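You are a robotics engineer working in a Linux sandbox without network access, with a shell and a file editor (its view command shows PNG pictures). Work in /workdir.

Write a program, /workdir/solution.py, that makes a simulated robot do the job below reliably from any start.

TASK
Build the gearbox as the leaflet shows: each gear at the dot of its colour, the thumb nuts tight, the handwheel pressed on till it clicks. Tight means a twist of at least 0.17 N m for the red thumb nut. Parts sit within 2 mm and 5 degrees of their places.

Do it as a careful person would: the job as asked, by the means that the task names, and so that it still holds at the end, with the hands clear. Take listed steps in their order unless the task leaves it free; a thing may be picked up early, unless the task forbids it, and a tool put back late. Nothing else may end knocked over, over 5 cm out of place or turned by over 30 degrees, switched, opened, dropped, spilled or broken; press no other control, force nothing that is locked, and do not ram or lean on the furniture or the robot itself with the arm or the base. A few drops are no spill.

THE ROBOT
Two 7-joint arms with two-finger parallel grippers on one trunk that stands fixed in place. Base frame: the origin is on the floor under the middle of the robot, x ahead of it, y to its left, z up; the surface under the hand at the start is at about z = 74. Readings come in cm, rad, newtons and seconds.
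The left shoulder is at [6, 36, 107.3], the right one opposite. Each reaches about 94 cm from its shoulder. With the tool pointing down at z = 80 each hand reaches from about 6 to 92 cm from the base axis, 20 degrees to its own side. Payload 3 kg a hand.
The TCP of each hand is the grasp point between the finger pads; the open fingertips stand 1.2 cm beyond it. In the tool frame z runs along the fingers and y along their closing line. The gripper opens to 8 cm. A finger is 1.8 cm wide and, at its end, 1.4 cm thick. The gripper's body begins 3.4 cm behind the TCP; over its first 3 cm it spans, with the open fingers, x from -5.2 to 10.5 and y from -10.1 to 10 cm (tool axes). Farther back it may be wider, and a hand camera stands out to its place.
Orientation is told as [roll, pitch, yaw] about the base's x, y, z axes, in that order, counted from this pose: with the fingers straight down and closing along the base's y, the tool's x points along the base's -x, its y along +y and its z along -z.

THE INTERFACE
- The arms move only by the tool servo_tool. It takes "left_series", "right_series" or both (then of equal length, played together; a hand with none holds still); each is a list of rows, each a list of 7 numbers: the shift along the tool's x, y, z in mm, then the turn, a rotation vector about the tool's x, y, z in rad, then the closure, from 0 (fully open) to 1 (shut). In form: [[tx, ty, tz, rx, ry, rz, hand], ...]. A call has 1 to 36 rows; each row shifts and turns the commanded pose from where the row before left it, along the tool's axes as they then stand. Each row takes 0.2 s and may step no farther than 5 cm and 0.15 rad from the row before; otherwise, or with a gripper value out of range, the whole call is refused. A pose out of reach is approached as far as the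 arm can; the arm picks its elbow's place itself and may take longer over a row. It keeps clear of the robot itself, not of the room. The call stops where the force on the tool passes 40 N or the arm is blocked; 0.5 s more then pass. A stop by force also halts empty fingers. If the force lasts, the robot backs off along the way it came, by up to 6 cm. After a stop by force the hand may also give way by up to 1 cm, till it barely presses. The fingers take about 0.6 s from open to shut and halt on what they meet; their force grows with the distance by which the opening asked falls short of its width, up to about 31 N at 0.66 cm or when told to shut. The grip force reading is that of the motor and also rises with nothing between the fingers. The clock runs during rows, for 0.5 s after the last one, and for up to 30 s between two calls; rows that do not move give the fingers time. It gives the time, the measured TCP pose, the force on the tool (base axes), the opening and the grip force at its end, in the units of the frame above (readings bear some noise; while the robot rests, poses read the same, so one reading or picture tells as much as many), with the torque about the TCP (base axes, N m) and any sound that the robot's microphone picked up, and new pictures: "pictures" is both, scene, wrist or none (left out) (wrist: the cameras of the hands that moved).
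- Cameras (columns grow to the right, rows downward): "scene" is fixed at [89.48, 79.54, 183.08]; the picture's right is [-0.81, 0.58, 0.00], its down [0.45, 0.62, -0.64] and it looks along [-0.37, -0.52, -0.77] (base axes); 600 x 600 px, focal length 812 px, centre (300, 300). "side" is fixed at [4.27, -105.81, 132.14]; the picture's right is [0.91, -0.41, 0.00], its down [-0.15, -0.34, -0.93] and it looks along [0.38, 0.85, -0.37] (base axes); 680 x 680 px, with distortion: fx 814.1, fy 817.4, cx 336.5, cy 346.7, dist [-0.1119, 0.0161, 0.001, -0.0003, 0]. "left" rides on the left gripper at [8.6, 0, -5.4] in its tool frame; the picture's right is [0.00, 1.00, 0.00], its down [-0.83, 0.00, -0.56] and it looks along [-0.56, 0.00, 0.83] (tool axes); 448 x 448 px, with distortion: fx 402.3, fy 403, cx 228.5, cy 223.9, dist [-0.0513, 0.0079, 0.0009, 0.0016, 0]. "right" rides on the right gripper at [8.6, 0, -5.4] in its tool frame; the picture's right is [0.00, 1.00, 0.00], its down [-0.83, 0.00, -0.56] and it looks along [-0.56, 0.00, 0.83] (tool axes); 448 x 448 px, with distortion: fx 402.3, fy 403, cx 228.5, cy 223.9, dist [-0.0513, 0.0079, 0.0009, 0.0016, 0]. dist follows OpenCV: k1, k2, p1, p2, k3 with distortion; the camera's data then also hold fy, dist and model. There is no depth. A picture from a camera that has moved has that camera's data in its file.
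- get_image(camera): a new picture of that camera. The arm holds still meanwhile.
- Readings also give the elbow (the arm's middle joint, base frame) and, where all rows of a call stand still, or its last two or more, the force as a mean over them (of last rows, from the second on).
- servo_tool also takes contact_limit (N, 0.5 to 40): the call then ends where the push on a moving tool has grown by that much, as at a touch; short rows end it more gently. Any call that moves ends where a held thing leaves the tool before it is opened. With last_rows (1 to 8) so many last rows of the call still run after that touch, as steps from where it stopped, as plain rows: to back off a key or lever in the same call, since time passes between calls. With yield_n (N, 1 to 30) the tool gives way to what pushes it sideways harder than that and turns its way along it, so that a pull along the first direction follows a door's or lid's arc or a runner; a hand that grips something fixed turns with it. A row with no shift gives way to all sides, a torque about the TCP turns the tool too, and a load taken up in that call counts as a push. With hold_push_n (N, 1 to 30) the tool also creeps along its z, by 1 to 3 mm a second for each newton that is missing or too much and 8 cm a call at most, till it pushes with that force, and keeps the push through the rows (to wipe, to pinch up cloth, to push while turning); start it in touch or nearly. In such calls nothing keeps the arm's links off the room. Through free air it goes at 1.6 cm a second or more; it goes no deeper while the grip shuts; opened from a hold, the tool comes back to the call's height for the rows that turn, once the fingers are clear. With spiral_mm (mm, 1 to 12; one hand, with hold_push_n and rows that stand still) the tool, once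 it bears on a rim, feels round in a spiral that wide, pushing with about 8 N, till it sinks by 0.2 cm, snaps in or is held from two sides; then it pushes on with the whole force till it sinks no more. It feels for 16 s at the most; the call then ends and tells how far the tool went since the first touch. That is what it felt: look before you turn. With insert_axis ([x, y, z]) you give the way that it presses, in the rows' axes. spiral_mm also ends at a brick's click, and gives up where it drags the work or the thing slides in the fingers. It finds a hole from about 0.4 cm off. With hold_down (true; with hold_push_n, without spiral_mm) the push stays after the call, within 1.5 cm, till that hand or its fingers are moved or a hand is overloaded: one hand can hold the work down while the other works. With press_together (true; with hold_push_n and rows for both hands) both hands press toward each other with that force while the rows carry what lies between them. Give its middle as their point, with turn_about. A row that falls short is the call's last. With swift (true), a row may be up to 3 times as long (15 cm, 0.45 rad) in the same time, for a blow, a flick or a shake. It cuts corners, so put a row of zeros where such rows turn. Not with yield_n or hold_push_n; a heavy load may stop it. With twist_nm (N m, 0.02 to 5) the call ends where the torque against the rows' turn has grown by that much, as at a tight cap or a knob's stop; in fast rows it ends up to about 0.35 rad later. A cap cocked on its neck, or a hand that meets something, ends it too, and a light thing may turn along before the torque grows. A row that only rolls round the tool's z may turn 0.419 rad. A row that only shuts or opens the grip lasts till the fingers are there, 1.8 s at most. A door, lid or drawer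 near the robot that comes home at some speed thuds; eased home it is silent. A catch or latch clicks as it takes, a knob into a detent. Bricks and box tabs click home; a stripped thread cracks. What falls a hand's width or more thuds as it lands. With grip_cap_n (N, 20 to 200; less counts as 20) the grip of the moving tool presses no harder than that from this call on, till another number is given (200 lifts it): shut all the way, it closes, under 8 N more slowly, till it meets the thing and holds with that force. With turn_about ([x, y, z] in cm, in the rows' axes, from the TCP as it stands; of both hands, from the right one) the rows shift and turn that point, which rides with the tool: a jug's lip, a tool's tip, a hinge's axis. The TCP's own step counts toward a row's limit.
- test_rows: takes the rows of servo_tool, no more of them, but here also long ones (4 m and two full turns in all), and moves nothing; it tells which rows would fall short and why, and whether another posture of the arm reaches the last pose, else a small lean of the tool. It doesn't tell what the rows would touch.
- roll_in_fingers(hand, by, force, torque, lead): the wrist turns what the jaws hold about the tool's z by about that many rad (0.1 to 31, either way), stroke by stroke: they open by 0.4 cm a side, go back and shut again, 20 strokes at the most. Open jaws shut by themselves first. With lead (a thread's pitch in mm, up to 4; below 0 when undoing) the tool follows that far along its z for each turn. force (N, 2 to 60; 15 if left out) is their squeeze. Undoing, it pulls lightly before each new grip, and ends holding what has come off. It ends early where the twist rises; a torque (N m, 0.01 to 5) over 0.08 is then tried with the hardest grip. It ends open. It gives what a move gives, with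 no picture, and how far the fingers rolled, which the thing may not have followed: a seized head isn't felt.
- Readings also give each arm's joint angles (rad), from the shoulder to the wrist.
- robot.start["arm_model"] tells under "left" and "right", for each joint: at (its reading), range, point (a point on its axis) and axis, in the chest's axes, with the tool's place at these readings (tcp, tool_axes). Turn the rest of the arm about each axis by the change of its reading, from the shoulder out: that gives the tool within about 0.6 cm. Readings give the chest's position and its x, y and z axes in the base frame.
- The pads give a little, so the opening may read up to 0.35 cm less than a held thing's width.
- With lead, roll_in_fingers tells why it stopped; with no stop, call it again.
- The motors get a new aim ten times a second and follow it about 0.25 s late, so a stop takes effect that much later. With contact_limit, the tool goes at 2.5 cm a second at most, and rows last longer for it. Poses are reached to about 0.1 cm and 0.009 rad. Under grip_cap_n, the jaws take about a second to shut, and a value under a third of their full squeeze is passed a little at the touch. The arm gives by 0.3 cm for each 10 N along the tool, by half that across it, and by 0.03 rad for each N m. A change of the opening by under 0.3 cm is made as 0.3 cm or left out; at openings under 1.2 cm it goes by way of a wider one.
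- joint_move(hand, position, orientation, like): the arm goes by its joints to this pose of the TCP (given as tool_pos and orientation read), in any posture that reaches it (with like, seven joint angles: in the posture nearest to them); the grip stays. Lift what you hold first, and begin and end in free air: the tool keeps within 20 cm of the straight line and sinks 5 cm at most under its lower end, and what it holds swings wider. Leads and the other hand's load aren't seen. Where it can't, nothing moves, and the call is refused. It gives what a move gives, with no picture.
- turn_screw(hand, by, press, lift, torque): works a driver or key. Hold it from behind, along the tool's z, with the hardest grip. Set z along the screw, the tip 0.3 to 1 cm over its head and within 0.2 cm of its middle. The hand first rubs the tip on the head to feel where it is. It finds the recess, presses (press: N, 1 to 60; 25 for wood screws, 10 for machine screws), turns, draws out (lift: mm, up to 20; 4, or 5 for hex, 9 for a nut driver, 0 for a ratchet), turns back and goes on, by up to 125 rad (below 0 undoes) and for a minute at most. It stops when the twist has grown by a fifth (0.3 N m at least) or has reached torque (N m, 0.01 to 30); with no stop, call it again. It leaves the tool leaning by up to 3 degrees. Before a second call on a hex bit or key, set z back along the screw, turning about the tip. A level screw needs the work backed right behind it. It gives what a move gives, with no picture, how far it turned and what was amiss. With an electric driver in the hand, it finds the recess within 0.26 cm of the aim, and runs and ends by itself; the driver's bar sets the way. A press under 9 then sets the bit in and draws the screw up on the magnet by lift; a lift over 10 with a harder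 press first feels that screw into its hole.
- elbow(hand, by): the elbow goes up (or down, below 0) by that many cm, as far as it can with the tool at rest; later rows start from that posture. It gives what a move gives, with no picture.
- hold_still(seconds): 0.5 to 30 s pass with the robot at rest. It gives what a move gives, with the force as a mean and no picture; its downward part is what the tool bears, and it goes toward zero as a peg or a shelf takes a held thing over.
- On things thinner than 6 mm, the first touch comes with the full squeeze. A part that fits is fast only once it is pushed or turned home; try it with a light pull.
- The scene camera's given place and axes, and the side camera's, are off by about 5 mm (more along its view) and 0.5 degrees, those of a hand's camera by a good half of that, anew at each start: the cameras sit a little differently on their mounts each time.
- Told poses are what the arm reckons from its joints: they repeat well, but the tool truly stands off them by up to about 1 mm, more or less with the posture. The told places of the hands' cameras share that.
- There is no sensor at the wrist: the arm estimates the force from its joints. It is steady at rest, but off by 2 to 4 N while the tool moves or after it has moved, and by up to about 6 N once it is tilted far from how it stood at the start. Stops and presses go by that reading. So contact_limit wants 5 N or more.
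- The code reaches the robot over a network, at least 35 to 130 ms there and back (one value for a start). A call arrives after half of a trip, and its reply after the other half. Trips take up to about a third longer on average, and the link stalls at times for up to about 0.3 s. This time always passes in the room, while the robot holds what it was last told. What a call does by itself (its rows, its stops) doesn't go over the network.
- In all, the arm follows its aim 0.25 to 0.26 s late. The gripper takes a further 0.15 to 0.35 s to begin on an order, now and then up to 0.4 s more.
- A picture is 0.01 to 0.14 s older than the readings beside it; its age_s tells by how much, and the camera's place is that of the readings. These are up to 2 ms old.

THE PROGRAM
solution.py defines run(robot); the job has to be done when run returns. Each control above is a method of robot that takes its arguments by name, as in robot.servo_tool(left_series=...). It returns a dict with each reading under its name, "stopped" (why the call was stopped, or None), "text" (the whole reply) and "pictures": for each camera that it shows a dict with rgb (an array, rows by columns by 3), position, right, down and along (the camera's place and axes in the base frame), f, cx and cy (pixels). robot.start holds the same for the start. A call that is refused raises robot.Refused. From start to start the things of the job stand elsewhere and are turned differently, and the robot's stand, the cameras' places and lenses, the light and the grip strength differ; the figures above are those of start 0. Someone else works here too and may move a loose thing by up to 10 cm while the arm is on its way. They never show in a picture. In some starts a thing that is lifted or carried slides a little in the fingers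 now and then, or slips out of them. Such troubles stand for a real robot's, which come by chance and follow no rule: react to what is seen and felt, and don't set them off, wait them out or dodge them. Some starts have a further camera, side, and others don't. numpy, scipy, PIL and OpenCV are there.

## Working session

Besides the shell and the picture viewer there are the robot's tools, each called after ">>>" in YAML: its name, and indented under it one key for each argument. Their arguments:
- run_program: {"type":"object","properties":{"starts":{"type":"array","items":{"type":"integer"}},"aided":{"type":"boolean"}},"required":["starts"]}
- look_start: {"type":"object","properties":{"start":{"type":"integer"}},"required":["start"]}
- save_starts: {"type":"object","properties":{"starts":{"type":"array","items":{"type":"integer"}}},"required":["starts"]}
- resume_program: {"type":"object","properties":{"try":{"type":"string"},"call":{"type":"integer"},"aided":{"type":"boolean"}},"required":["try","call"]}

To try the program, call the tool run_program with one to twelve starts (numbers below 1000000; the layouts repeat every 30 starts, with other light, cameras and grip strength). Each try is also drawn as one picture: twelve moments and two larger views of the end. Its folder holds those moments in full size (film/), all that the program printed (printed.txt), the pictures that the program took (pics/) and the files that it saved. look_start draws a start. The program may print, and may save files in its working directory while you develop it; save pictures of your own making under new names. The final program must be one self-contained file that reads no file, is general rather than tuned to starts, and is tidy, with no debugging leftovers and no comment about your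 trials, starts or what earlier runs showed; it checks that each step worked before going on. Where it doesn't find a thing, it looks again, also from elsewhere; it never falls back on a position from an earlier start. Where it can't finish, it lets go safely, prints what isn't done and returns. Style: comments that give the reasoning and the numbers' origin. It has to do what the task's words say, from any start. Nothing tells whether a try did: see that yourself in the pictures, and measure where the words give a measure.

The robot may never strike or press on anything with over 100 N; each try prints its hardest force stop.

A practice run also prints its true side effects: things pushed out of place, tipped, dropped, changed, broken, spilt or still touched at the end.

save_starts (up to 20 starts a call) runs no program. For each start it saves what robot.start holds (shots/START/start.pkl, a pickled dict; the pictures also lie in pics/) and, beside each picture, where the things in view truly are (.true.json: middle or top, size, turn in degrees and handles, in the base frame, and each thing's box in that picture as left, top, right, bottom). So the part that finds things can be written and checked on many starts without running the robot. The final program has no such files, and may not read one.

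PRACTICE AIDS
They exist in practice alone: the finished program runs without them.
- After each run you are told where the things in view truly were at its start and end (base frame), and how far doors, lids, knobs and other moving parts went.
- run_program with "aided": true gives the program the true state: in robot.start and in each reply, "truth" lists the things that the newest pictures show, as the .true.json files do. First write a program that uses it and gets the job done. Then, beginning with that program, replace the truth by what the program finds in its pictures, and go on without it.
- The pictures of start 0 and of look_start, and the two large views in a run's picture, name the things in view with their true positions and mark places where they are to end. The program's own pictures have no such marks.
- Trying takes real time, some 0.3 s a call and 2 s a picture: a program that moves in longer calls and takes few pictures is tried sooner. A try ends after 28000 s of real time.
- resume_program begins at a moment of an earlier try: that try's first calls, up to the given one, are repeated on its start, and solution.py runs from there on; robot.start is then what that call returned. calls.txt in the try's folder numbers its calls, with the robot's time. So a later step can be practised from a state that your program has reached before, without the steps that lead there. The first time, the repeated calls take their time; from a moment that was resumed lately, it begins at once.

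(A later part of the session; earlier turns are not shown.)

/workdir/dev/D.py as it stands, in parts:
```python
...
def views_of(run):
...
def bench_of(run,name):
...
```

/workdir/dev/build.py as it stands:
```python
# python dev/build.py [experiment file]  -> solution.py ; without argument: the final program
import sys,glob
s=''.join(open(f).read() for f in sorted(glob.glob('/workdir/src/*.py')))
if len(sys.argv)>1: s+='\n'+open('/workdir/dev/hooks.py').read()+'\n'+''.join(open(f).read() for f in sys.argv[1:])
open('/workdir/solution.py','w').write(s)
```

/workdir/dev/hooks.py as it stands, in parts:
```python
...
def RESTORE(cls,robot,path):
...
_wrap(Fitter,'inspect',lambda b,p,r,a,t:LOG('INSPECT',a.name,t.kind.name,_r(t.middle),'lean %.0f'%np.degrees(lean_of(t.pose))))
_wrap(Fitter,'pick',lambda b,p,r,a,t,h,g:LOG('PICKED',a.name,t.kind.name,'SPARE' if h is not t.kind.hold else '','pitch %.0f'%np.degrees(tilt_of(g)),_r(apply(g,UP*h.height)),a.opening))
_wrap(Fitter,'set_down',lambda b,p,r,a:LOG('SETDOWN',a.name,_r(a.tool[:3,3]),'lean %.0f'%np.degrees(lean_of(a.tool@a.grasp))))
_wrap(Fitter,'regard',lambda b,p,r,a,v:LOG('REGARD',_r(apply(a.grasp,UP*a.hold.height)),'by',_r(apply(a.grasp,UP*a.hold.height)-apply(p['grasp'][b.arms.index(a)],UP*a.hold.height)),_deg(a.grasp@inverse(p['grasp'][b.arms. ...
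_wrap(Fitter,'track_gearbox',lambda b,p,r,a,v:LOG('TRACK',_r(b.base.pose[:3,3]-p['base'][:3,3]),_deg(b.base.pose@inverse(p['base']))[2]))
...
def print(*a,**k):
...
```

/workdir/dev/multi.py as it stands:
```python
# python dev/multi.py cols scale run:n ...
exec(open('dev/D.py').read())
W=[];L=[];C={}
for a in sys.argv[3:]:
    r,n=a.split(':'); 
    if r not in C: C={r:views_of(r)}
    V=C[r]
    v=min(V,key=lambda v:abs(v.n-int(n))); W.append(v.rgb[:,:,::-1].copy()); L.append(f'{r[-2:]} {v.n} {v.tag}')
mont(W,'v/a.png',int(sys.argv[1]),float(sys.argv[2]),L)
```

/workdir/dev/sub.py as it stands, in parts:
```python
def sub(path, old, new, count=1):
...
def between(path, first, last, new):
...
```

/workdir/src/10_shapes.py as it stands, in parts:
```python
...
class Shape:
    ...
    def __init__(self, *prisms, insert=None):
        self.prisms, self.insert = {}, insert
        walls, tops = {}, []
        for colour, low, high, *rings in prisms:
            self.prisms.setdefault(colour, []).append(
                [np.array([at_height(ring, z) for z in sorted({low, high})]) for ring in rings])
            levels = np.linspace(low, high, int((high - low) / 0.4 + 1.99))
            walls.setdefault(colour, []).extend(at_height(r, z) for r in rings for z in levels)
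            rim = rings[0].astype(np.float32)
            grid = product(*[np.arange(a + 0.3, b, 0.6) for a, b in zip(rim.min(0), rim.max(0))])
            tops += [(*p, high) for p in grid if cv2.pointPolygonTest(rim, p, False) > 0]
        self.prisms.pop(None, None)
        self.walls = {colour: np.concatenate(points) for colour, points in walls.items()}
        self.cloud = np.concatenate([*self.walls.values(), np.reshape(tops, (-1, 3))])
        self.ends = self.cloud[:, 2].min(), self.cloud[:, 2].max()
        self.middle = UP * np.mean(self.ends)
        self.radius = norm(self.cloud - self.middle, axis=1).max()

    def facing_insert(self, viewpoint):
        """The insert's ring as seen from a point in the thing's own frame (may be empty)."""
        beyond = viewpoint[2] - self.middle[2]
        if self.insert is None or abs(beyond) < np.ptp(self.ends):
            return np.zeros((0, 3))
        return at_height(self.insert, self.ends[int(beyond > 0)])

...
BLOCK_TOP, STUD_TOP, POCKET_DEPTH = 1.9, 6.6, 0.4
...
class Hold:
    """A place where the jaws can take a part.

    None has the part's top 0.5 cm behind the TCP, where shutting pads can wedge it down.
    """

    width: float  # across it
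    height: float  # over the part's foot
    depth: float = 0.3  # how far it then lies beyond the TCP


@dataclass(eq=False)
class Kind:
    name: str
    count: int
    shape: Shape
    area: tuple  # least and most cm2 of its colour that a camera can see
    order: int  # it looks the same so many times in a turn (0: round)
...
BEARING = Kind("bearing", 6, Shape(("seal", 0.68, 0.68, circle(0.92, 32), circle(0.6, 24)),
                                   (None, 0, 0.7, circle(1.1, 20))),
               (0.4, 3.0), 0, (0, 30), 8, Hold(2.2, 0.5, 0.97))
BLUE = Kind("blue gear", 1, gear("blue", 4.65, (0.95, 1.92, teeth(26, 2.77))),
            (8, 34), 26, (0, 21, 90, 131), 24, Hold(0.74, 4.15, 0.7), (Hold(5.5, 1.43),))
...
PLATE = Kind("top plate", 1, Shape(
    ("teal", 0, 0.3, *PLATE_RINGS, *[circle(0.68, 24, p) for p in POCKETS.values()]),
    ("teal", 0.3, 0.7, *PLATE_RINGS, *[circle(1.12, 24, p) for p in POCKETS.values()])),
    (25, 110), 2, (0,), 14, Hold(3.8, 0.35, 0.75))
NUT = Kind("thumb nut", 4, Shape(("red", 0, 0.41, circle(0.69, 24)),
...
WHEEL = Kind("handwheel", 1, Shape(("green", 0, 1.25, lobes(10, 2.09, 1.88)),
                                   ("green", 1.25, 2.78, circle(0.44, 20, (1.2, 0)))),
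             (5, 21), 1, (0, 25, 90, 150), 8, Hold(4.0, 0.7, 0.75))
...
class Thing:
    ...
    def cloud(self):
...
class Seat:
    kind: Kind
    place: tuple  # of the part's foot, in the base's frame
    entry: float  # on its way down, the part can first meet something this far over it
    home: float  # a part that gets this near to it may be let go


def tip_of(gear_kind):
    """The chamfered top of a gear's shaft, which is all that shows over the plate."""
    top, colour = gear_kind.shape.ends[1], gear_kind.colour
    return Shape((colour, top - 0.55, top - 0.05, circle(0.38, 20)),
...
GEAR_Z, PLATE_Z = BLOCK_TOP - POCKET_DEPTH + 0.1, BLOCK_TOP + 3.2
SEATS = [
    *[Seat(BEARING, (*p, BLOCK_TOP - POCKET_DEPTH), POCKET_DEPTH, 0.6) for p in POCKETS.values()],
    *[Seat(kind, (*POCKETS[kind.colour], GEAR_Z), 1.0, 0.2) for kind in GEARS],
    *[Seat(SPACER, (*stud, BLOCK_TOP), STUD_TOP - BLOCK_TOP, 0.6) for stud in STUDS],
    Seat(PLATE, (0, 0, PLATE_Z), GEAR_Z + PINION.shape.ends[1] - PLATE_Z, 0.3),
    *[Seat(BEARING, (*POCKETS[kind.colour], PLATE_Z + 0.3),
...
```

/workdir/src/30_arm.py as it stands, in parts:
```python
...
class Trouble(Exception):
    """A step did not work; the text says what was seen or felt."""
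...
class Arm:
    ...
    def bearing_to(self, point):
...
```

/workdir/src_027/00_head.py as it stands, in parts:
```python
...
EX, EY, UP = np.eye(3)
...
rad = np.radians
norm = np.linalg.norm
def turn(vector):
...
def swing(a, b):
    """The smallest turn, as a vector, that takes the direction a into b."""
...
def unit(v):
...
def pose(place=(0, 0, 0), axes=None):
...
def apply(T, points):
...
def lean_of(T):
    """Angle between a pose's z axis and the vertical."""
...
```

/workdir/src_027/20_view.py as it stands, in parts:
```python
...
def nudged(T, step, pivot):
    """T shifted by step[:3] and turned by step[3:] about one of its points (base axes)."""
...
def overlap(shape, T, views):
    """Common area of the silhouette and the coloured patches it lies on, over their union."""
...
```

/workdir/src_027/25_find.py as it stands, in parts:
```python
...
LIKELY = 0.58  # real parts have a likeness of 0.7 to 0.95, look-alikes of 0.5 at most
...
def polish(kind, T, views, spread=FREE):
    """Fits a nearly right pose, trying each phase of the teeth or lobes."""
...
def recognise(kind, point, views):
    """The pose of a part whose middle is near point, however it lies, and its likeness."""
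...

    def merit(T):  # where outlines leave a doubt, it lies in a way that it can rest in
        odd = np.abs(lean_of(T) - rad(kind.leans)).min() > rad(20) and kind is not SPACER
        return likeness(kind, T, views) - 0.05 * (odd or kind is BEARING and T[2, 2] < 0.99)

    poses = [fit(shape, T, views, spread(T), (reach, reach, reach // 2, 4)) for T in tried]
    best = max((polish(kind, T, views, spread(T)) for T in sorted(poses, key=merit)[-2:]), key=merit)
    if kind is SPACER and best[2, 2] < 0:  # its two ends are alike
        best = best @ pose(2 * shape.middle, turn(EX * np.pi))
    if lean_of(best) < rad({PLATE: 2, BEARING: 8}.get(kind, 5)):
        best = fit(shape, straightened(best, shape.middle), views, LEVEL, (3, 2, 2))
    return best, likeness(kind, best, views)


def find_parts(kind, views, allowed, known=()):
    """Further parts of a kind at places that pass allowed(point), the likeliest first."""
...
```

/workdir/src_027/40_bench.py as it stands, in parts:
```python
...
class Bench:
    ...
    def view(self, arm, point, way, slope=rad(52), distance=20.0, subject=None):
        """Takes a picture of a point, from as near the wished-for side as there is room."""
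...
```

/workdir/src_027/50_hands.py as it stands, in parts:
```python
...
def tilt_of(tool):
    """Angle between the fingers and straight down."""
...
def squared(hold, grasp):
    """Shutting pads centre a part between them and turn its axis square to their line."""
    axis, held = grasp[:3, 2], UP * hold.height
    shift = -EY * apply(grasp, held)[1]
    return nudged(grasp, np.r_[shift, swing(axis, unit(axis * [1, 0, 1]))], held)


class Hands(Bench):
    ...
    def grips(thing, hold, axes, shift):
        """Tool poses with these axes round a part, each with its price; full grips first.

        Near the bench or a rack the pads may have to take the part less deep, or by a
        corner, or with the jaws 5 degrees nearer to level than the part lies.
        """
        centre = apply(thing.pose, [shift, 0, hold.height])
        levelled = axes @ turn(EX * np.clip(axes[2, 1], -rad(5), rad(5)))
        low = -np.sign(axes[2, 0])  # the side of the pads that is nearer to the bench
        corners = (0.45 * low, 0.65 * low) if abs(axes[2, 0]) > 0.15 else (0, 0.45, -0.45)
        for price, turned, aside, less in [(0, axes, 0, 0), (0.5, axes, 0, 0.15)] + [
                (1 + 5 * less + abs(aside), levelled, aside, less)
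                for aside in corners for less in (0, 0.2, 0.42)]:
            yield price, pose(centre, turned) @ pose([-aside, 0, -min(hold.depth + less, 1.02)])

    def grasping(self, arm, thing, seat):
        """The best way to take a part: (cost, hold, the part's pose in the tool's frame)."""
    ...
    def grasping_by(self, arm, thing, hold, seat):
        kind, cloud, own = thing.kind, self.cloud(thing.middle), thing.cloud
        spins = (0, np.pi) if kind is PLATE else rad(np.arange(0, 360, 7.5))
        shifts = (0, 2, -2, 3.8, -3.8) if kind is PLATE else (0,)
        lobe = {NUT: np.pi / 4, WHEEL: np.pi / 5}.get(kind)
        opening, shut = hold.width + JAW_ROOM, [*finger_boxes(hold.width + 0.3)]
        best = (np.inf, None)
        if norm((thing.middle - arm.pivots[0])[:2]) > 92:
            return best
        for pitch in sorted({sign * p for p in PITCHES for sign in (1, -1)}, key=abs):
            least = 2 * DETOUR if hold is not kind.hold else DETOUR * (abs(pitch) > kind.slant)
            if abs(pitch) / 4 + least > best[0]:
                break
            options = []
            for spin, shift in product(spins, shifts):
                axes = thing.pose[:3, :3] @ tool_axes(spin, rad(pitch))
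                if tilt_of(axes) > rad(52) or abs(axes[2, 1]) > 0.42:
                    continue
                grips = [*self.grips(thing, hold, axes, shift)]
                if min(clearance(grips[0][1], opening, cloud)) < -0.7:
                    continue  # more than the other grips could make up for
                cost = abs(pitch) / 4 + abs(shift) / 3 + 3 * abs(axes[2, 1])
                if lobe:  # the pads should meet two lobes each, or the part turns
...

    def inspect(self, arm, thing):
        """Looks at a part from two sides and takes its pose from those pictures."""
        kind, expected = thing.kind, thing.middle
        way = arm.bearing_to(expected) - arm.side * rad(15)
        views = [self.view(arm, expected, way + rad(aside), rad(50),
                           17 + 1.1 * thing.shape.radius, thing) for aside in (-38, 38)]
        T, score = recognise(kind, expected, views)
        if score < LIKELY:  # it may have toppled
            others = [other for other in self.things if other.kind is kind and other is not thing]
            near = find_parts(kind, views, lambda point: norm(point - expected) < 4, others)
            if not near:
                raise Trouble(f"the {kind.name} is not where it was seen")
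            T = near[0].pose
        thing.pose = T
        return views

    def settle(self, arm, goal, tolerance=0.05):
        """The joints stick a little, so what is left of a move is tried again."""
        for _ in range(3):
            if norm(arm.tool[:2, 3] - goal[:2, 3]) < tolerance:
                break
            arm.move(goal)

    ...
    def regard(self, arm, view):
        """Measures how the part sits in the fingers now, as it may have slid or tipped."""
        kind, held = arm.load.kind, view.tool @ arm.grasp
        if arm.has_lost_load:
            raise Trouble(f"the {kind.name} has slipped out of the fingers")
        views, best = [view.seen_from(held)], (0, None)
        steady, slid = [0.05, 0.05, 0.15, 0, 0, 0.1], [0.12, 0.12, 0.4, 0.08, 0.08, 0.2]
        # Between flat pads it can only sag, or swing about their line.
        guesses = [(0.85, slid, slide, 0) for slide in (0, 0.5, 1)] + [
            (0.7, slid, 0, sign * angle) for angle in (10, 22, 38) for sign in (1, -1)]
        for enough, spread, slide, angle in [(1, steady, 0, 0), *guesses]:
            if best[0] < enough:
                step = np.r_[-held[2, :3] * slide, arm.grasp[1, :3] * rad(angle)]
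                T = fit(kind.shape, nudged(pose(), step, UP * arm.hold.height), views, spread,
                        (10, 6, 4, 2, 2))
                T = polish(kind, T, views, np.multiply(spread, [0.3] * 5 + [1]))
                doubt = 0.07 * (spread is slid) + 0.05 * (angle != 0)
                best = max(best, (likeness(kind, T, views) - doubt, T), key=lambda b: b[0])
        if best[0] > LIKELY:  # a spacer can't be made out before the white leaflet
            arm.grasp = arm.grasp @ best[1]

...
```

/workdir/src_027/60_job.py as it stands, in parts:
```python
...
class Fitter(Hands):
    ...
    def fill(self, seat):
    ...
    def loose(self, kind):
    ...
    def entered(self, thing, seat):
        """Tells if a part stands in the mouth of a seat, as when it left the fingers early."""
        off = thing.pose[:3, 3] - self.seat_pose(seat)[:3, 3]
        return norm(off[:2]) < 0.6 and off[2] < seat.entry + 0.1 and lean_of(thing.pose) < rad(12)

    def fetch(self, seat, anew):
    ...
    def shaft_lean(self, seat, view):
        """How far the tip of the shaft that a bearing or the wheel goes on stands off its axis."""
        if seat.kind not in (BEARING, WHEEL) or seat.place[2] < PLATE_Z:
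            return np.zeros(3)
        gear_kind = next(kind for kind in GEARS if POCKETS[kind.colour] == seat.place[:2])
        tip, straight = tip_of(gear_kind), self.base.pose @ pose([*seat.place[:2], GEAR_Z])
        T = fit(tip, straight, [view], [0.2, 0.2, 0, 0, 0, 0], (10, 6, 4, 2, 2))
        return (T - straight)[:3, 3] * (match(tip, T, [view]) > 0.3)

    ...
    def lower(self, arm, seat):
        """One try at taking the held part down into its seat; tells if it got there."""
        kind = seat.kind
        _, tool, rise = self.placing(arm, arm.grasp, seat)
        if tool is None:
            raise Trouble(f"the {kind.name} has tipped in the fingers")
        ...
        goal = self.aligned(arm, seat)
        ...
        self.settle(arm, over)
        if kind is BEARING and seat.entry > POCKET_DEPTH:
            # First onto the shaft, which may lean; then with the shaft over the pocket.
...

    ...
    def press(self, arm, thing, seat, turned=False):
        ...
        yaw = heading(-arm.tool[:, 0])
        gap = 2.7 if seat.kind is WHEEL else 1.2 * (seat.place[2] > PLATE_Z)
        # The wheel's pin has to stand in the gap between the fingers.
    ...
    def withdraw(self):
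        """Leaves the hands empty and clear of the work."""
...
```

```bash
cd /workdir && python - <<'E'
exec(open('dev/sub.py').read())
between('10_shapes.py','    width: float  # across it','    depth: float = 0.3','''    width: float  # across it
    height: float  # over the part's foot
    depth: float = 0.3  # how far it then lies beyond the TCP
    aside: tuple = (0, 0)  # from the part's axis
    spins: tuple = tuple(np.arange(0, 360, 7.5))  # degrees by which the hand may be turned there
    shifts: tuple = (0,)  # along the part's x axis

    @property
    def point(self):
        return np.array([*self.aside, self.height])
''') if False else None
sub('10_shapes.py','''    depth: float = 0.3  # how far it then lies beyond the TCP
''','''    depth: float = 0.3  # how far it then lies beyond the TCP
    aside: tuple = (0, 0)  # from the part's axis
    spins: tuple = tuple(np.arange(0, 360, 7.5))  # degrees by which the hand may be turned there
    shifts: tuple = (0,)  # by which it may be moved along the part's x axis

    @property
    def point(self):
        return np.array([*self.aside, self.height])
''')
sub('10_shapes.py','''    (25, 110), 2, (0,), 14, Hold(3.8, 0.35, 0.75))''','''    (25, 110), 2, (0,), 14, Hold(3.8, 0.35, 0.75, spins=(0, 180), shifts=(0, 2, -2, 3.8, -3.8)),
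    tuple(Hold(2.8, 0.35, 0.75, ear, (90, 270)) for ear in product((-7.8, 7.8), (-3.1, 3.1))))''')
sub('10_shapes.py','''        self.radius = norm(self.cloud - self.middle, axis=1).max()
''','''        self.radius = norm(self.cloud - self.middle, axis=1).max()

    def flipped(self, T):
        """The pose that leaves the widest level where it is, but swaps the two ends."""
        width = norm(self.cloud[:, :2], axis=1)
        levels = self.cloud[width > 0.95 * width.max(), 2]
        return T @ pose(UP * (levels.min() + levels.max()), turn(EX * np.pi))
''')
sub('25_find.py','''        best = best @ pose(2 * shape.middle, turn(EX * np.pi))
''','''        best = shape.flipped(best)
    if kind.order > 2 and lean_of(best) > rad(12):  # a rim looks the same from either face
        best = max(best, polish(kind, shape.flipped(best), views), key=merit)
''')
sub('50_hands.py','axis, held = grasp[:3, 2], UP * hold.height\n    shift = -EY * apply(grasp, held)[1]\n    return nudged(grasp, np.r_[shift, swing(axis, unit(axis * [1, 0, 1]))], held)',
 'axis, shift = grasp[:3, 2], -EY * apply(grasp, hold.point)[1]\n    return nudged(grasp, np.r_[shift, swing(axis, unit(axis * [1, 0, 1]))], hold.point)')
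sub('50_hands.py','apply(thing.pose, [shift, 0, hold.height])','apply(thing.pose, hold.point + EX * shift)')
sub('50_hands.py','nudged(pose(), step, UP * arm.hold.height)','nudged(pose(), step, arm.hold.point)')
sub('50_hands.py','''        spins = (0, np.pi) if kind is PLATE else rad(np.arange(0, 360, 7.5))
        shifts = (0, 2, -2, 3.8, -3.8) if kind is PLATE else (0,)
''','')
sub('50_hands.py','for spin, shift in product(spins, shifts):','for spin, shift in product(rad(hold.spins), hold.shifts):')
s=open('src/50_hands.py').read(); a=s.index('    def inspect('); b=s.index('    def settle(')
s=s[:a]+'''    def inspect(self, arm, thing):
        """Takes a part's pose from two close pictures. If it hides, it looks from more sides."""
        kind, expected, views = thing.kind, thing.middle, []
        way = arm.bearing_to(expected) - arm.side * rad(15)
        others = [other for other in self.things if other.kind is kind and other is not thing]
        for asides, slope in (((-38, 38), 50), ((-80, 0, 80), 70)):
            views += [self.view(arm, expected, way + rad(aside), rad(slope),
                                17 + 1.1 * thing.shape.radius, thing) for aside in asides]
            clearest = sorted(views, key=lambda view: overlap(kind.shape, thing.pose, [view]))[-2:]
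            T, score = recognise(kind, expected, clearest)
            if score < LIKELY:  # it may have toppled
                near = find_parts(kind, clearest, lambda point: norm(point - expected) < 4, others)
                T = near[0].pose if near else None
            if T is not None:
                thing.pose = T
                return clearest
        raise Trouble(f"the {kind.name} is not where it was seen")

'''+s[b:]
open('src/50_hands.py','w').write(s)
E
sed -i 's/UP\*a.hold.height/a.hold.point/g; s/UP\*h.height/h.point/g' dev/hooks.py
cat > dev/t.py <<'E'
exec(open('dev/D.py').read())
V=[v for v in views_of('028_start62') if v.n in(565,567)]
T,s=recognise(BLUE,np.array([45.96,5.19,77.01]),V); print(s,np.degrees(lean_of(T)),apply(T,BLUE.shape.middle))
b=bench_of('028_start62','2'); t=b.loose(BLUE)[0]; t.pose=T
for a in b.arms:
    t0=time.time(); c,h,g=b.grasping(a,t,SEATS[3]); print(a.name,c,h and h.width,g is not None and np.degrees(tilt_of(g)),time.time()-t0)
for r,n,p in (('028_start64',(972,974),[43.68,11.05,75.73]),('028_start68',(924,926),[42.5,-3.7,75.74])):
    V=[v for v in views_of(r) if v.n in n]; b=bench_of(r,'9'); t=b.loose(PLATE)[0]; t.pose,s=recognise(PLATE,np.array(p),V); print(s)
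    for a in b.arms:
        t0=time.time(); c,h,g=b.grasping(a,t,SEATS[10]); print(a.name,c,h and h.aside,g is not None and np.degrees(tilt_of(g)),time.time()-t0)
E
python dev/t.py; cat dev/x10.py; grep -E 'DROP|PRINT|INSPECT|PICKED|SITS|FILLED|SETDOWN' runs/028_start67/log.txt | tail -22 | cut -c1-130;  grep -E 'DROP|PRINT|INSPECT|PICKED|SITS|FILLED|SETDOWN|LEAN|SINK|PRESSED' runs/028_start72/log.txt | grep -A22 'FILLED 10' | cut -c1-130
```

```text
0.9509448046571722 130.70516733524664 [47.175  5.773 75.852]
left 63.44488140579083 5.5 109.92066435907084 2.4100661277770996
right 63.30607638204593 5.5 109.92066435907084 2.4236788749694824
0.9093291834015647
left 34.65606379210661 (-7.8, -3.1) 0.0 2.492823600769043
right 34.62077234816737 (-7.8, -3.1) 0.0 2.591240167617798
0.9355654542804142
left 33.896463265722296 (-7.8, 3.1) 0.0 1.5063300132751465
right 33.84752746865469 (-7.8, 3.1) 0.0 1.4746007919311523
def run(robot):
    b=RESTORE(Fitter,robot,'/workdir/runs/024_start39/state_3.pkl'); b.upset=True; b.working=b.arms[0]; _N[0]=219
    for a in b.arms: a.closure=1-a.opening/8
    for seat in SEATS[4:7]: b.fill(seat)
[601] INSPECT left bearing [60.24 -2.34 80.28] lean 28
[609] PICKED left bearing  pitch 4 [0.45 0.   0.97] 2.11
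[611] PRINT Trying again: the gearbox is not where it was.
[619] SETDOWN left [ 48.7  -15.56  81.17] lean 0
[660] INSPECT right bearing [ 48.11 -16.08  74.34] lean 0
[668] PICKED right bearing  pitch 0 [-0.   -0.    0.97] 2.07
[672] PRINT Trying again: the gearbox is not where it was.
[680] SETDOWN right [39.93 12.05 81.57] lean 0
[722] INSPECT right bearing [40.02 11.98 74.36] lean 0
[730] PICKED right bearing  pitch 0 [ 0.   -0.    0.97] 2.07
[732] PRINT Trying again: the gearbox is not where it was.
[740] SETDOWN right [ 48.1  -16.08  81.1 ] lean 0
[782] INSPECT right bearing [ 48.15 -16.02  74.32] lean 0
[790] PICKED right bearing  pitch 0 [-0.    0.    0.97] 2.11
[794] PRINT Trying again: the gearbox is not where it was.
[801] SETDOWN right [40.03 11.99 81.39] lean 0
[843] INSPECT right bearing [40.1  11.93 74.42] lean 0
[851] PICKED right bearing  pitch 0 [-0.    0.    0.97] 2.07
[853] PRINT Trying again: the gearbox is not where it was.
[853] PRINT Giving up: the bearing did not go in.
[861] SETDOWN right [ 47.91 -16.04  81.51] lean 0
[862] PRINT Not fitted: bearing, bearing, thumb nut, thumb nut, thumb nut, thumb nut, handwheel.
[712] FILLED 10 top plate cpu 359
[716] INSPECT right bearing [43.93 23.93 74.32] lean 0
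[724] PICKED right bearing  pitch 0 [-0.    0.    0.97] 2.06
[727] DROP 11 bearing f 0.53 [14.24 13.39 13.84]
[727] PRINT Trying again: dropped.
[772] INSPECT right bearing [57.67  6.63 74.34] lean 0
[780] PICKED right bearing  pitch 0 [-0.   -0.    0.97] 2.04
[787] SINK bearing True [0.02 0.04 0.08]
[795] LEAN [0.11 0.11 0.  ]
[805] PRESSED bearing [0.038 0.21  0.336] False
[811] SITS bearing [-0.135  0.156  0.4  ] 0.9 0.92 0.97
[811] PRINT Trying again: the bearing is not in its seat.
[853] INSPECT right bearing [ 73.19 -13.07  80.1 ] lean 0
[854] LEAN [-0.03  0.4   0.  ]
[865] PRESSED bearing [ 0.139 -0.213  0.376] False
[871] SITS bearing [0.123 0.08  0.23 ] 0.5 0.92 0.96
[871] PRINT Trying again: the bearing is not in its seat.
[913] INSPECT right bearing [ 73.35 -13.33  80.08] lean 0
[914] LEAN [0.14 0.25 0.  ]
[927] PRESSED bearing [0.464 0.066 0.376] False
[933] SITS bearing [0.069 0.206 0.382] 1.2 0.93 0.97
[933] PRINT Trying again: the bearing is not in its seat.
[975] INSPECT right bearing [ 73.4  -13.12  80.09] lean 0
```

```bash
cd /workdir && dev/calls 028_start67 604 611 200;  dev/calls 028_start72 784 805 170; python dev/multi.py 4 0.9 028_start67:599 028_start67:604 028_start67:609 028_start67:611 028_start72:782 028_start72:795 028_start72:809 028_start72:811
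```

```text
[604] look left grip<pick
[605] servo l 1 t 890.4 p [58.36, -0.71, 85.95] [0.009, -0.485, -0.716] F [0.1, -0.9, 0.7] w 3.2 0.0 
[606] servo l 3 {'cl': 9} t 893.0 p [60.08, -2.33, 81.5] [0.009, -0.483, -0.724] F [-0.5, -0.6, 1.2] w 3.2 0.0 
[607] servo l 1 t 894.2 p [60.07, -2.34, 81.49] [0.007, -0.483, -0.724] F [-0.6, -0.5, 1.3] w 2.11 23.8 
[608] servo l 11 {'cl': 9} t 897.1 p [60.11, -2.29, 86.48] [0.009, -0.482, -0.724] F [0.0, -0.2, -0.9] w 2.11 23.7 
[609] look left pick<g
[609] REGARD [0.44 0. 0.94] by [-0.05 0. -0.02] [-4.4 -1.8 0. ] like 0.95
[609] PICKED left bearing pitch 4 [0.45 0. 0.97] 2.11
[610] joint l 0 t 900.1 p [60.62, -2.83, 86.74] [-0.075, 0.031, -1.089] F [0.9, 0.5, -0.2] w 2.11 23.6 
[611] look left sight_seat<_dropper
[611] REGARD [0.42 0. 0.95] by [-0.01 -0. 0. ] [-0. 0. 0.] like 0.92
[611] PRINT Trying again: the gearbox is not where it was.
[784] servo r 1 t 1260.5 p [73.24, -13.34, 82.11] [-0.003, 0.0, 0.686] F [0.5, -1.1, -0.8] w 2.04 35.9 
[785] servo r 1 t 1261.2 p [73.24, -13.35, 82.12] [-0.003, 0.0, 0.686] F [0.4, -1.1, -0.7] w 2.04 35.7 
[786] servo r 1 t 1262.0 p [73.21, -13.48, 82.12] [0.007, -0.005, 0.695] F [0.5, -0.6, -1.8] w 2.04 36.0 
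[787] servo r 5 {'cl': 8} t 1263.6 p [73.23, -13.36, 81.52] [-0.005, -0.003, 0.688] F [1.3, -0.3, 4.3] w 2.04 36.0 
[787] SINK bearing True [0.02 0.04 0.08]
[788] servo r 1 t 1264.4 p [73.26, -13.37, 81.52] [-0.002, 0.005, 0.688] F [1.5, 0.0, 2.8] w 2.04 36.1 
[789] servo r 7 {'hp': 10, } t 1266.3 p [73.25, -13.38, 81.41] [-0.004, 0.002, 0.688] F [1.6, 0.0, 9.1] w 2.04 36.2 
[790] servo r 7 {'hp': 18, } t 1268.3 p [73.24, -13.37, 81.22] [-0.003, -0.003, 0.689] F [1.7, -0.5, 16.9] w 2.05 35.5 
[791] servo r 7 {'hp': 18, } t 1270.3 p [73.23, -13.37, 81.22] [-0.004, -0.007, 0.691] F [2.8, 1.2, 18.2] w 2.05 36.2 
[792] servo r 5 {'hp': 3, } t 1271.8 p [73.1, -13.45, 81.24] [0.0, 0.002, 0.689] F [2.1, 1.2, 3.2] w 2.05 35.9 
[793] servo r 1 t 1273.4 p [73.09, -13.45, 81.24] [0.0, 0.002, 0.691] F [1.0, -0.6, -1.7] w 3.25 0.1 
[794] servo r 3 t 1274.6 p [73.01, -13.55, 86.88] [0.0, 0.002, 0.691] F [-0.6, -0.1, -0.7] w 3.25 0.0 
[795] look right press<secure
[795] TRACK [-0.02 -0.01 0. ] 0.1
[795] LEAN [0.11 0.11 0. ]
[796] servo r 1 t 1275.8 p [73.03, -13.53, 86.89] [0.0, 0.002, 0.691] F [-0.5, 0.0, -0.5] w 1.25 0.0 
[797] servo r 2 {'cl': 10} t 1278.1 p [73.22, -13.4, 82.59] [0.0, 0.002, 0.691] F [-0.6, -0.5, -0.6] w 1.25 0.1 
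[798] servo r 8 {'cl': 8} t 1280.4 p [73.31, -13.39, 81.69] [0.0, 0.002, 0.691] F [-0.5, -1.2, -0.3] w 1.25 0.1 STOP8 touch
[799] servo r 9 {'hp': 29, } t 1282.8 p [73.26, -13.39, 81.67] [0.0, -0.007, 0.691] F [-6.0, -3.9, 29.5] w 1.25 0.1 
[800] servo r 5 {'hp': 3, } t 1284.3 p [73.26, -13.39, 81.68] [0.002, 0.002, 0.691] F [-1.5, -1.4, 3.2] w 1.25 0.1 
[801] servo r 4 {'hp': 29, 'spiral_mm': 1.5, } t 1301.3 p [73.21, -13.43, 81.68] [-0.003, 0.0, 0.693] F [2.7, -0.5, 5.9] w 1.24 0.0 the right tool went since the first to
[802] servo r 9 {'hp': 29, } t 1303.6 p [73.23, -13.43, 81.67] [0.002, -0.009, 0.695] F [-1.7, -2.0, 30.5] w 1.24 0.1 
[803] servo r 5 {'hp': 3, } t 1305.2 p [73.12, -13.44, 81.69] [0.001, 0.002, 0.695] F [0.5, -0.3, 3.0] w 1.25 0.0 
[804] servo r 4 {'hp': 29, 'spiral_mm': 3, } t 1321.9 p [73.13, -13.17, 81.7] [0.002, 0.007, 0.683] F [-5.1, -4.8, 7.0] w 1.25 0.3 the right tool went since the first tou
[805] servo r 9 {'hp': 29, } t 1324.3 p [73.25, -13.19, 81.65] [0.004, -0.004, 0.698] F [-8.2, -7.3, 28.6] w 1.25 0.1 
[805] PRESSED bearing [0.038 0.21 0.336] False
```

View /workdir/v/a.png

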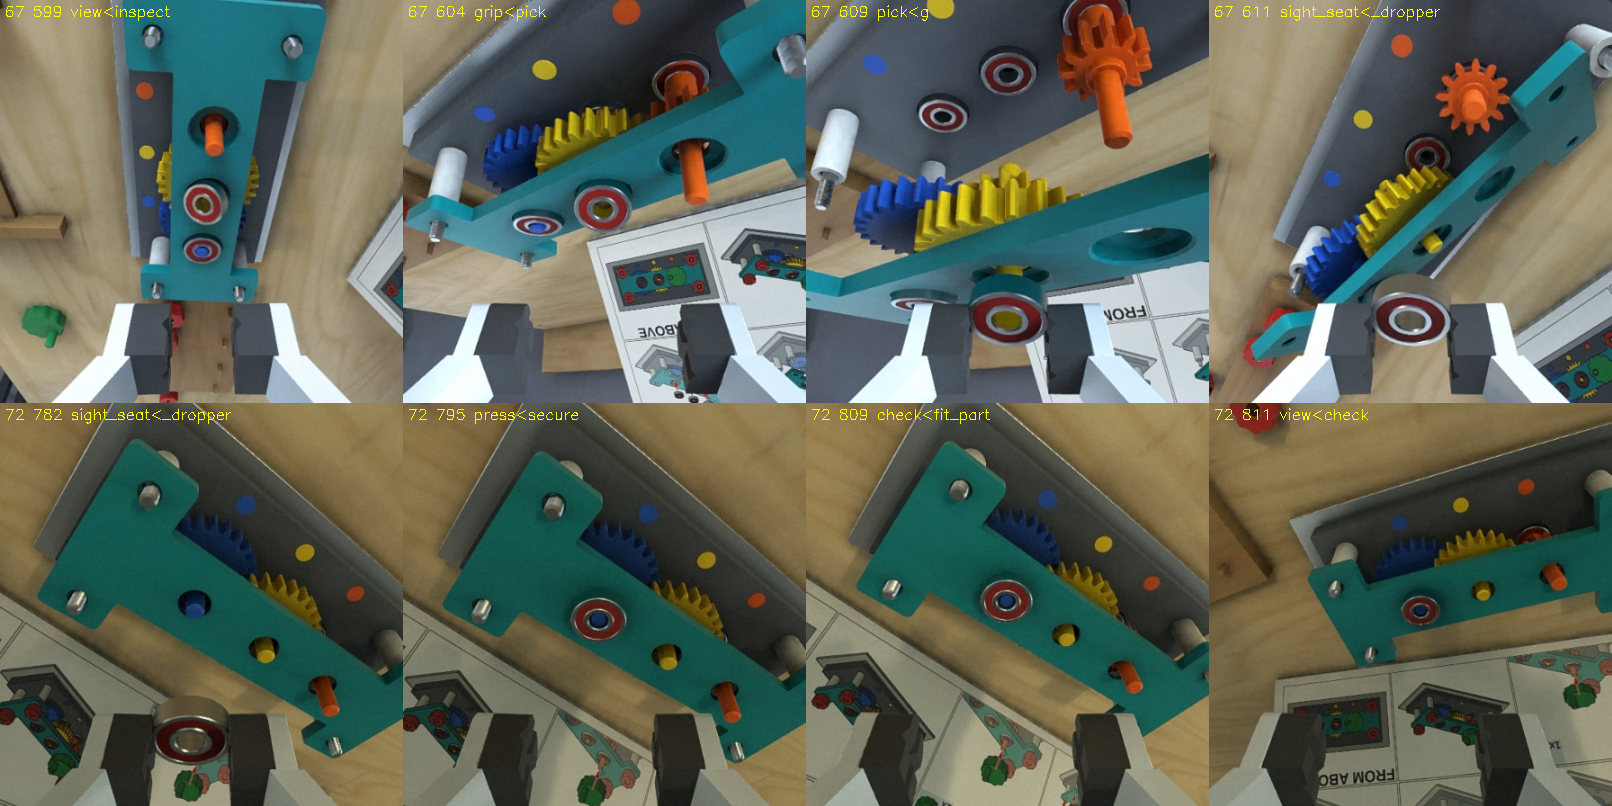

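```bash
cd /workdir && python - <<'E'
exec(open('dev/sub.py').read())
sub('60_job.py','''        return norm(off[:2]) < 0.6 and off[2] < seat.entry + 0.1 and lean_of(thing.pose) < rad(12)
''','''        # A bearing that is cocked on its shaft would lift the gear out; pressing levels it.
        lean = rad(36 if seat.on_shaft and seat.kind is BEARING else 12)
        return norm(off[:2]) < 0.6 and off[2] < seat.entry + 0.1 and lean_of(thing.pose) < lean
''')
sub('10_shapes.py','''    home: float  # a part that gets this near to it may be let go
''','''    home: float  # a part that gets this near to it may be let go

    @property
    def on_shaft(self):
        return self.kind in (BEARING, WHEEL) and self.place[2] > PLATE_Z
''')
sub('60_job.py','if seat.kind not in (BEARING, WHEEL) or seat.place[2] < PLATE_Z:','if not seat.on_shaft:')
sub('60_job.py','if kind is BEARING and seat.entry > POCKET_DEPTH:','if kind is BEARING and seat.on_shaft:')
sub('60_job.py','else 1.2 * (seat.place[2] > PLATE_Z)','else 1.2 * seat.on_shaft')
E
for x in 64:974 68:926 75:1271 62:575 67:601; do s=${x%:*}; n=${x#*:}; echo $x $(ls runs/028_start$s | grep state_ | sort -V | tail -2 | head -1); dev/calls 028_start$s $((n-2)) $n 100; grep -E "^ *$n[ :]" runs/028_start$s/calls.txt | cut -c1-100; done
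```

```text
64:974 state_9.pkl
[972] look left view<inspect
[973] joint l 0 t 1565.9 p [35.19, 13.04, 92.2] [0.002, -0.094, -0.183] F [0.5, -0.9, 1.2] w 4.83 0.
[974] look left view<inspect
[974] INSPECT left top plate [43.68 11.05 75.73] lean 5
[974] PRINT Trying again: there is no room to grasp or to push the top plate.
[974] PRINT Giving up: the top plate did not go in.
[974] TB Traceback (most recent call last):
974 1566.0 s get_image
68:926 state_9.pkl
[924] look right view<inspect
[925] joint r 0 t 1466.5 p [43.16, -12.1, 92.16] [0.001, -0.094, 1.646] F [-0.4, -1.2, 1.0] w 2.42 0
[926] look right view<inspect
[926] INSPECT right top plate [42.5 -3.7 75.74] lean 5
[926] PRINT Trying again: there is no room to grasp or to push the top plate.
[926] PRINT Giving up: the top plate did not go in.
[926] TB Traceback (most recent call last):
926 1466.6 s get_image
75:1271 state_12.pkl
[1269] look right view<inspect
[1270] joint r 0 t 2078.2 p [53.58, 4.28, 85.47] [0.003, -0.099, 1.665] F [-1.9, 1.3, 0.4] w 4.18 0.
[1271] look right view<inspect
[1271] PRINT Trying again: the bearing is not where it was seen.
[1271] PRINT Giving up: the bearing did not go in.
[1271] TB Traceback (most recent call last):
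1271 2078.3 s get_image
62:575 state_2.pkl
[573] servo r 1 t 828.9 p [44.3, 4.32, 78.68] [0.157, 0.845, -2.484] F [0.7, -2.5, -0.1] w 0.0 30.3 
[574] servo r 1 t 830.1 p [44.3, 4.32, 78.68] [0.157, 0.845, -2.484] F [0.7, -2.4, 0.0] w 1.71 0.1 
[575] servo r 3 t 831.2 p [40.2, 2.4, 82.63] [0.157, 0.844, -2.482] F [0.1, 0.0, -0.1] w 1.71 0.0 
[575] PRINT Trying again: the jaws shut to 0.0 cm, which is not the blue gear.
[575] PRINT Giving up: the blue gear did not go in.
[575] TB Traceback (most recent call last):
575 831.2 s servo_tool
67:601 state_11.pkl
[599] look left view<inspect
[600] joint l 0 t 882.2 p [57.56, -1.75, 89.85] [0.0, -0.1, -0.213] F [0.6, 0.7, -0.2] w 1.72 0.0 
[601] look left view<inspect
[601] INSPECT left bearing [60.24 -2.34 80.28] lean 28
[601] TRACK [-0.05 -0.04 -0.11] 0.1
601 882.3 s get_image
```

```bash
cd /workdir && cat > dev/x12.py <<'E'
def run(robot):
    t=robot.start['time_s']
    CASES={1565.9:('028_start64',9,973,0,1),1466.5:('028_start68',9,925,1,1),2078.2:('028_start75',12,1270,1,1),831.2:('028_start62',2,575,1,1),882.2:('028_start67',11,600,0,1)}
    r,st,n,w,cnt=CASES[min(CASES,key=lambda k:abs(k-t))]
    b=RESTORE(Fitter,robot,f'/workdir/runs/{r}/state_{st}.pkl'); b.upset=True; b.working=b.arms[w]; _N[0]=n
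    for a in b.arms: a.closure=1-a.opening/8
    try:
        for seat in SEATS[st+1:st+1+cnt]: b.fill(seat)
    except Trouble as e: print('Giving up',e)
    b.withdraw()
E
python dev/build.py dev/x12.py
```

```text
(no output)
```

>>> resume_program:
  try: "028_start64"
  call: 973

```text
start 64: the program ran to its end; ended at 2057 s after 266 calls; force stops 0; side effects: none; picture: runs/036_start64/film.png
truly, at the start (base frame, cm): gearbox base middle [52.4, 11.0, 77.3], turned -85.0 degrees; orange pinion middle [65.5, 28.9, 76.9], turned 47.0 degrees; yellow double gear middle [79.4, 34.5, 76.4], turned 163.0 degrees; blue output gear middle [57.7, 33.3, 77.1], turned -90.0 degrees; ball bearing middle [47.5, 37.4, 76.4], turned -100.0 degrees; ball bearing middle [46.5, 32.1, 76.4], turned -100.0 degrees; ball bearing middle [45.5, 26.8, 76.4], turned -100.0 degrees; ball bearing middle [42.1, 38.4, 76.4], turned -100.0 degrees; ball bearing middle [41.2, 33.0, 76.4], turned -100.0 degrees; ball bearing middle [40.2, 27.7, 76.4], turned -100.0 degrees; white spacer middle [57.6, -30.5, 75.6], turned 100.0 degrees; white spacer middle [35.2, -1.9, 75.6], turned -26.0 degrees; white spacer middle [43.1, -28.7, 75.6], turned -112.0 degrees; white spacer middle [68.0, -10.8, 75.6], turned 135.0 degrees; teal top plate middle [35.8, 12.8, 75.4], turned 88.0 degrees; red thumb nut middle [45.3, -6.0, 74.7], turned 63.0 degrees
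truly, at the end (base frame, cm): gearbox base middle [52.4, 11.0, 77.3], turned -85.0 degrees; orange pinion middle [52.1, 14.8, 78.5], turned 140.0 degrees; yellow double gear middle [52.4, 11.0, 77.9], turned 115.0 degrees; blue output gear middle [52.8, 7.1, 77.9], turned -54.0 degrees; ball bearing middle [52.8, 7.1, 75.8], turned -140.0 degrees; ball bearing middle [52.4, 11.0, 75.8], turned -119.0 degrees; ball bearing middle [46.8, 25.0, 75.7], turned -119.0 degrees; ball bearing middle [52.1, 14.8, 75.8], turned -140.0 degrees; ball bearing middle [41.2, 33.1, 76.4], turned -100.0 degrees; ball bearing middle [40.2, 27.7, 76.4], turned -100.0 degrees; white spacer middle [49.0, 18.5, 77.5], turned -134.0 degrees; white spacer middle [55.8, 3.5, 77.5], turned -5.0 degrees; white spacer middle [50.4, 3.0, 77.5], turned -85.0 degrees; white spacer middle [54.4, 19.0, 77.5], turned 49.0 degrees; teal top plate middle [52.4, 11.0, 79.4], turned -85.0 degrees; red thumb nut middle [45.3, -6.0, 74.7], turned 63.0 degrees
Trying again: the top plate can't be brought upright into a hand.
Trying again: lifting the top plate: stopped in row 6 (left hand): the held thing left the tool; the commanded pose is now the measured one.
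```

>>> resume_program:
  try: "028_start75"
  call: 1270

```text
start 75: the program ran to its end; ended at 2312 s after 105 calls; force stops 0; side effects: none; picture: runs/037_start75/film.png
truly, at the start (base frame, cm): gearbox base middle [55.0, 3.5, 77.3], turned -4.0 degrees; orange pinion middle [59.8, 19.3, 76.9], turned -83.0 degrees; yellow double gear middle [52.9, 43.2, 76.4], turned 84.0 degrees; blue output gear middle [54.2, 14.8, 76.3], turned 15.0 degrees; ball bearing middle [39.0, 32.9, 76.4], turned -83.0 degrees; ball bearing middle [39.6, 27.5, 76.4], turned -83.0 degrees; ball bearing middle [40.3, 22.2, 76.4], turned -83.0 degrees; ball bearing middle [33.6, 32.2, 76.4], turned -83.0 degrees; ball bearing middle [34.3, 26.9, 76.4], turned -83.0 degrees; ball bearing middle [35.0, 21.5, 76.4], turned -83.0 degrees; white spacer middle [62.1, -23.2, 75.6], turned 13.0 degrees; white spacer middle [50.4, -40.3, 75.6], turned 126.0 degrees; white spacer middle [60.2, -28.4, 75.6], turned 34.0 degrees; white spacer middle [53.4, -30.3, 77.0], turned 32.0 degrees; teal top plate middle [34.6, 6.0, 75.5], turned 81.0 degrees; red thumb nut middle [50.1, -9.4, 74.7], turned 151.0 degrees
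truly, at the end (base frame, cm): gearbox base middle [54.9, 3.3, 77.3], turned -7.0 degrees; orange pinion middle [51.0, 3.7, 78.5], turned 52.0 degrees; yellow double gear middle [54.9, 3.3, 77.9], turned -61.0 degrees; blue output gear middle [58.7, 2.8, 77.9], turned -23.0 degrees; ball bearing middle [58.8, 2.8, 79.7], turned -25.0 degrees; ball bearing middle [51.0, 3.7, 75.8], turned -46.0 degrees; ball bearing middle [54.9, 3.3, 75.8], turned -30.0 degrees; ball bearing middle [51.0, 3.7, 79.8], turned -169.0 degrees; ball bearing middle [54.9, 3.3, 79.8], turned -104.0 degrees; ball bearing middle [58.7, 2.9, 75.8], turned 175.0 degrees; white spacer middle [62.3, -0.4, 77.5], turned -39.0 degrees; white spacer middle [47.5, 6.9, 77.5], turned 26.0 degrees; white spacer middle [62.9, 5.1, 77.5], turned 32.0 degrees; white spacer middle [46.7, 1.5, 77.5], turned -124.0 degrees; teal top plate middle [54.9, 3.3, 79.4], turned -7.0 degrees; red thumb nut middle [50.1, -9.4, 74.7], turned 151.0 degrees
```

>>> resume_program:
  try: "028_start62"
  call: 575

```text
start 62: the program ran to its end; ended at 1011 s after 113 calls; force stops 0; side effects: none; picture: runs/038_start62/film.png
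truly, at the start (base frame, cm): gearbox base middle [48.5, -7.3, 77.3], turned 32.0 degrees; orange pinion middle [36.4, 25.5, 76.9], turned -131.0 degrees; yellow double gear middle [55.9, 24.9, 76.4], turned 1.0 degrees; blue output gear middle [57.4, 12.3, 76.4], turned 154.0 degrees; ball bearing middle [35.7, 18.0, 76.4], turned -99.0 degrees; ball bearing middle [34.9, 12.6, 76.4], turned -99.0 degrees; ball bearing middle [34.0, 7.3, 76.4], turned -99.0 degrees; ball bearing middle [30.4, 18.8, 76.4], turned -99.0 degrees; ball bearing middle [29.5, 13.5, 76.4], turned -99.0 degrees; ball bearing middle [28.7, 8.2, 76.4], turned -99.0 degrees; white spacer middle [51.9, -43.9, 75.6], turned 129.0 degrees; white spacer middle [56.5, -37.4, 75.6], turned -19.0 degrees; white spacer middle [39.6, -48.9, 75.6], turned 75.0 degrees; white spacer middle [41.3, -26.6, 77.0], turned -109.0 degrees; teal top plate middle [27.4, -6.7, 75.7], turned -93.0 degrees; red thumb nut middle [38.4, -18.6, 74.7], turned 177.0 degrees
truly, at the end (base frame, cm): gearbox base middle [48.5, -7.3, 77.3], turned 32.0 degrees; orange pinion middle [36.4, 25.5, 76.9], turned -131.0 degrees; yellow double gear middle [55.9, 24.9, 76.4], turned 1.0 degrees; blue output gear middle [51.8, -5.3, 77.9], turned 77.0 degrees; ball bearing middle [35.7, 18.0, 76.4], turned -99.0 degrees; ball bearing middle [45.3, -9.3, 75.8], turned -159.0 degrees; ball bearing middle [51.8, -5.3, 75.8], turned -153.0 degrees; ball bearing middle [30.4, 18.8, 76.4], turned -99.0 degrees; ball bearing middle [48.5, -7.3, 75.8], turned -130.0 degrees; ball bearing middle [36.7, 1.8, 74.3], turned -131.0 degrees; white spacer middle [51.9, -43.9, 75.6], turned 129.0 degrees; white spacer middle [56.5,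 -37.4, 75.6], turned -19.0 degrees; white spacer middle [39.6, -48.9, 75.6], turned 75.0 degrees; white spacer middle [41.3, -26.6, 77.0], turned -109.0 degrees; teal top plate middle [27.4, -6.7, 75.7], turned -93.0 degrees; red thumb nut middle [41.9, 2.7, 74.7], turned 122.0 degrees
```

>>> resume_program:
  try: "028_start67"
  call: 600

```text
start 67: the program ran to its end; ended at 977 s after 58 calls; force stops 0; side effects: none; picture: runs/039_start67/film.png
truly, at the start (base frame, cm): gearbox base middle [60.4, -2.4, 77.3], turned -92.0 degrees; orange pinion middle [43.5, 38.2, 76.9], turned 131.0 degrees; yellow double gear middle [59.6, 25.5, 77.1], turned -86.0 degrees; blue output gear middle [60.2, 16.7, 77.1], turned -86.0 degrees; ball bearing middle [49.6, 30.1, 76.4], turned -89.0 degrees; ball bearing middle [49.7, 24.7, 76.4], turned -89.0 degrees; ball bearing middle [49.9, 19.3, 76.4], turned -89.0 degrees; ball bearing middle [44.2, 30.0, 76.4], turned -89.0 degrees; ball bearing middle [44.3, 24.6, 76.4], turned -89.0 degrees; ball bearing middle [44.5, 19.2, 76.4], turned -89.0 degrees; white spacer middle [64.1, -36.6, 77.0], turned -105.0 degrees; white spacer middle [68.9, -1.4, 75.6], turned -87.0 degrees; white spacer middle [49.4, -31.8, 75.6], turned -40.0 degrees; white spacer middle [64.3, -42.1, 75.6], turned 164.0 degrees; teal top plate middle [46.4, 4.3, 75.7], turned -106.0 degrees; red thumb nut middle [57.8, -18.9, 76.1], turned -92.0 degrees
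truly, at the end (base frame, cm): gearbox base middle [60.4, -2.4, 77.3], turned -92.0 degrees; orange pinion middle [60.6, 1.4, 78.5], turned 147.0 degrees; yellow double gear middle [60.4, -2.4, 77.9], turned -65.0 degrees; blue output gear middle [60.3, -6.3, 77.9], turned -119.0 degrees; ball bearing middle [60.6, 1.4, 75.8], turned -153.0 degrees; ball bearing middle [60.4, -2.4, 75.8], turned -112.0 degrees; ball bearing middle [60.3, -6.3, 75.8], turned -151.0 degrees; ball bearing middle [44.3, 30.1, 76.4], turned -89.0 degrees; ball bearing middle [60.4, -2.4, 79.8], turned -127.0 degrees; ball bearing middle [60.3, -6.3, 79.8], turned -163.0 degrees; white spacer middle [62.8, -10.3, 77.5], turned -30.0 degrees; white spacer middle [57.9, 5.5, 77.5], turned 27.0 degrees; white spacer middle [63.5, 5.3, 77.5], turned -14.0 degrees; white spacer middle [57.3, -10.1, 77.5], turned 178.0 degrees; teal top plate middle [60.4, -2.4, 79.4], turned -92.0 degrees; red thumb nut middle [57.8, -18.9, 76.1], turned -92.0 degrees
```

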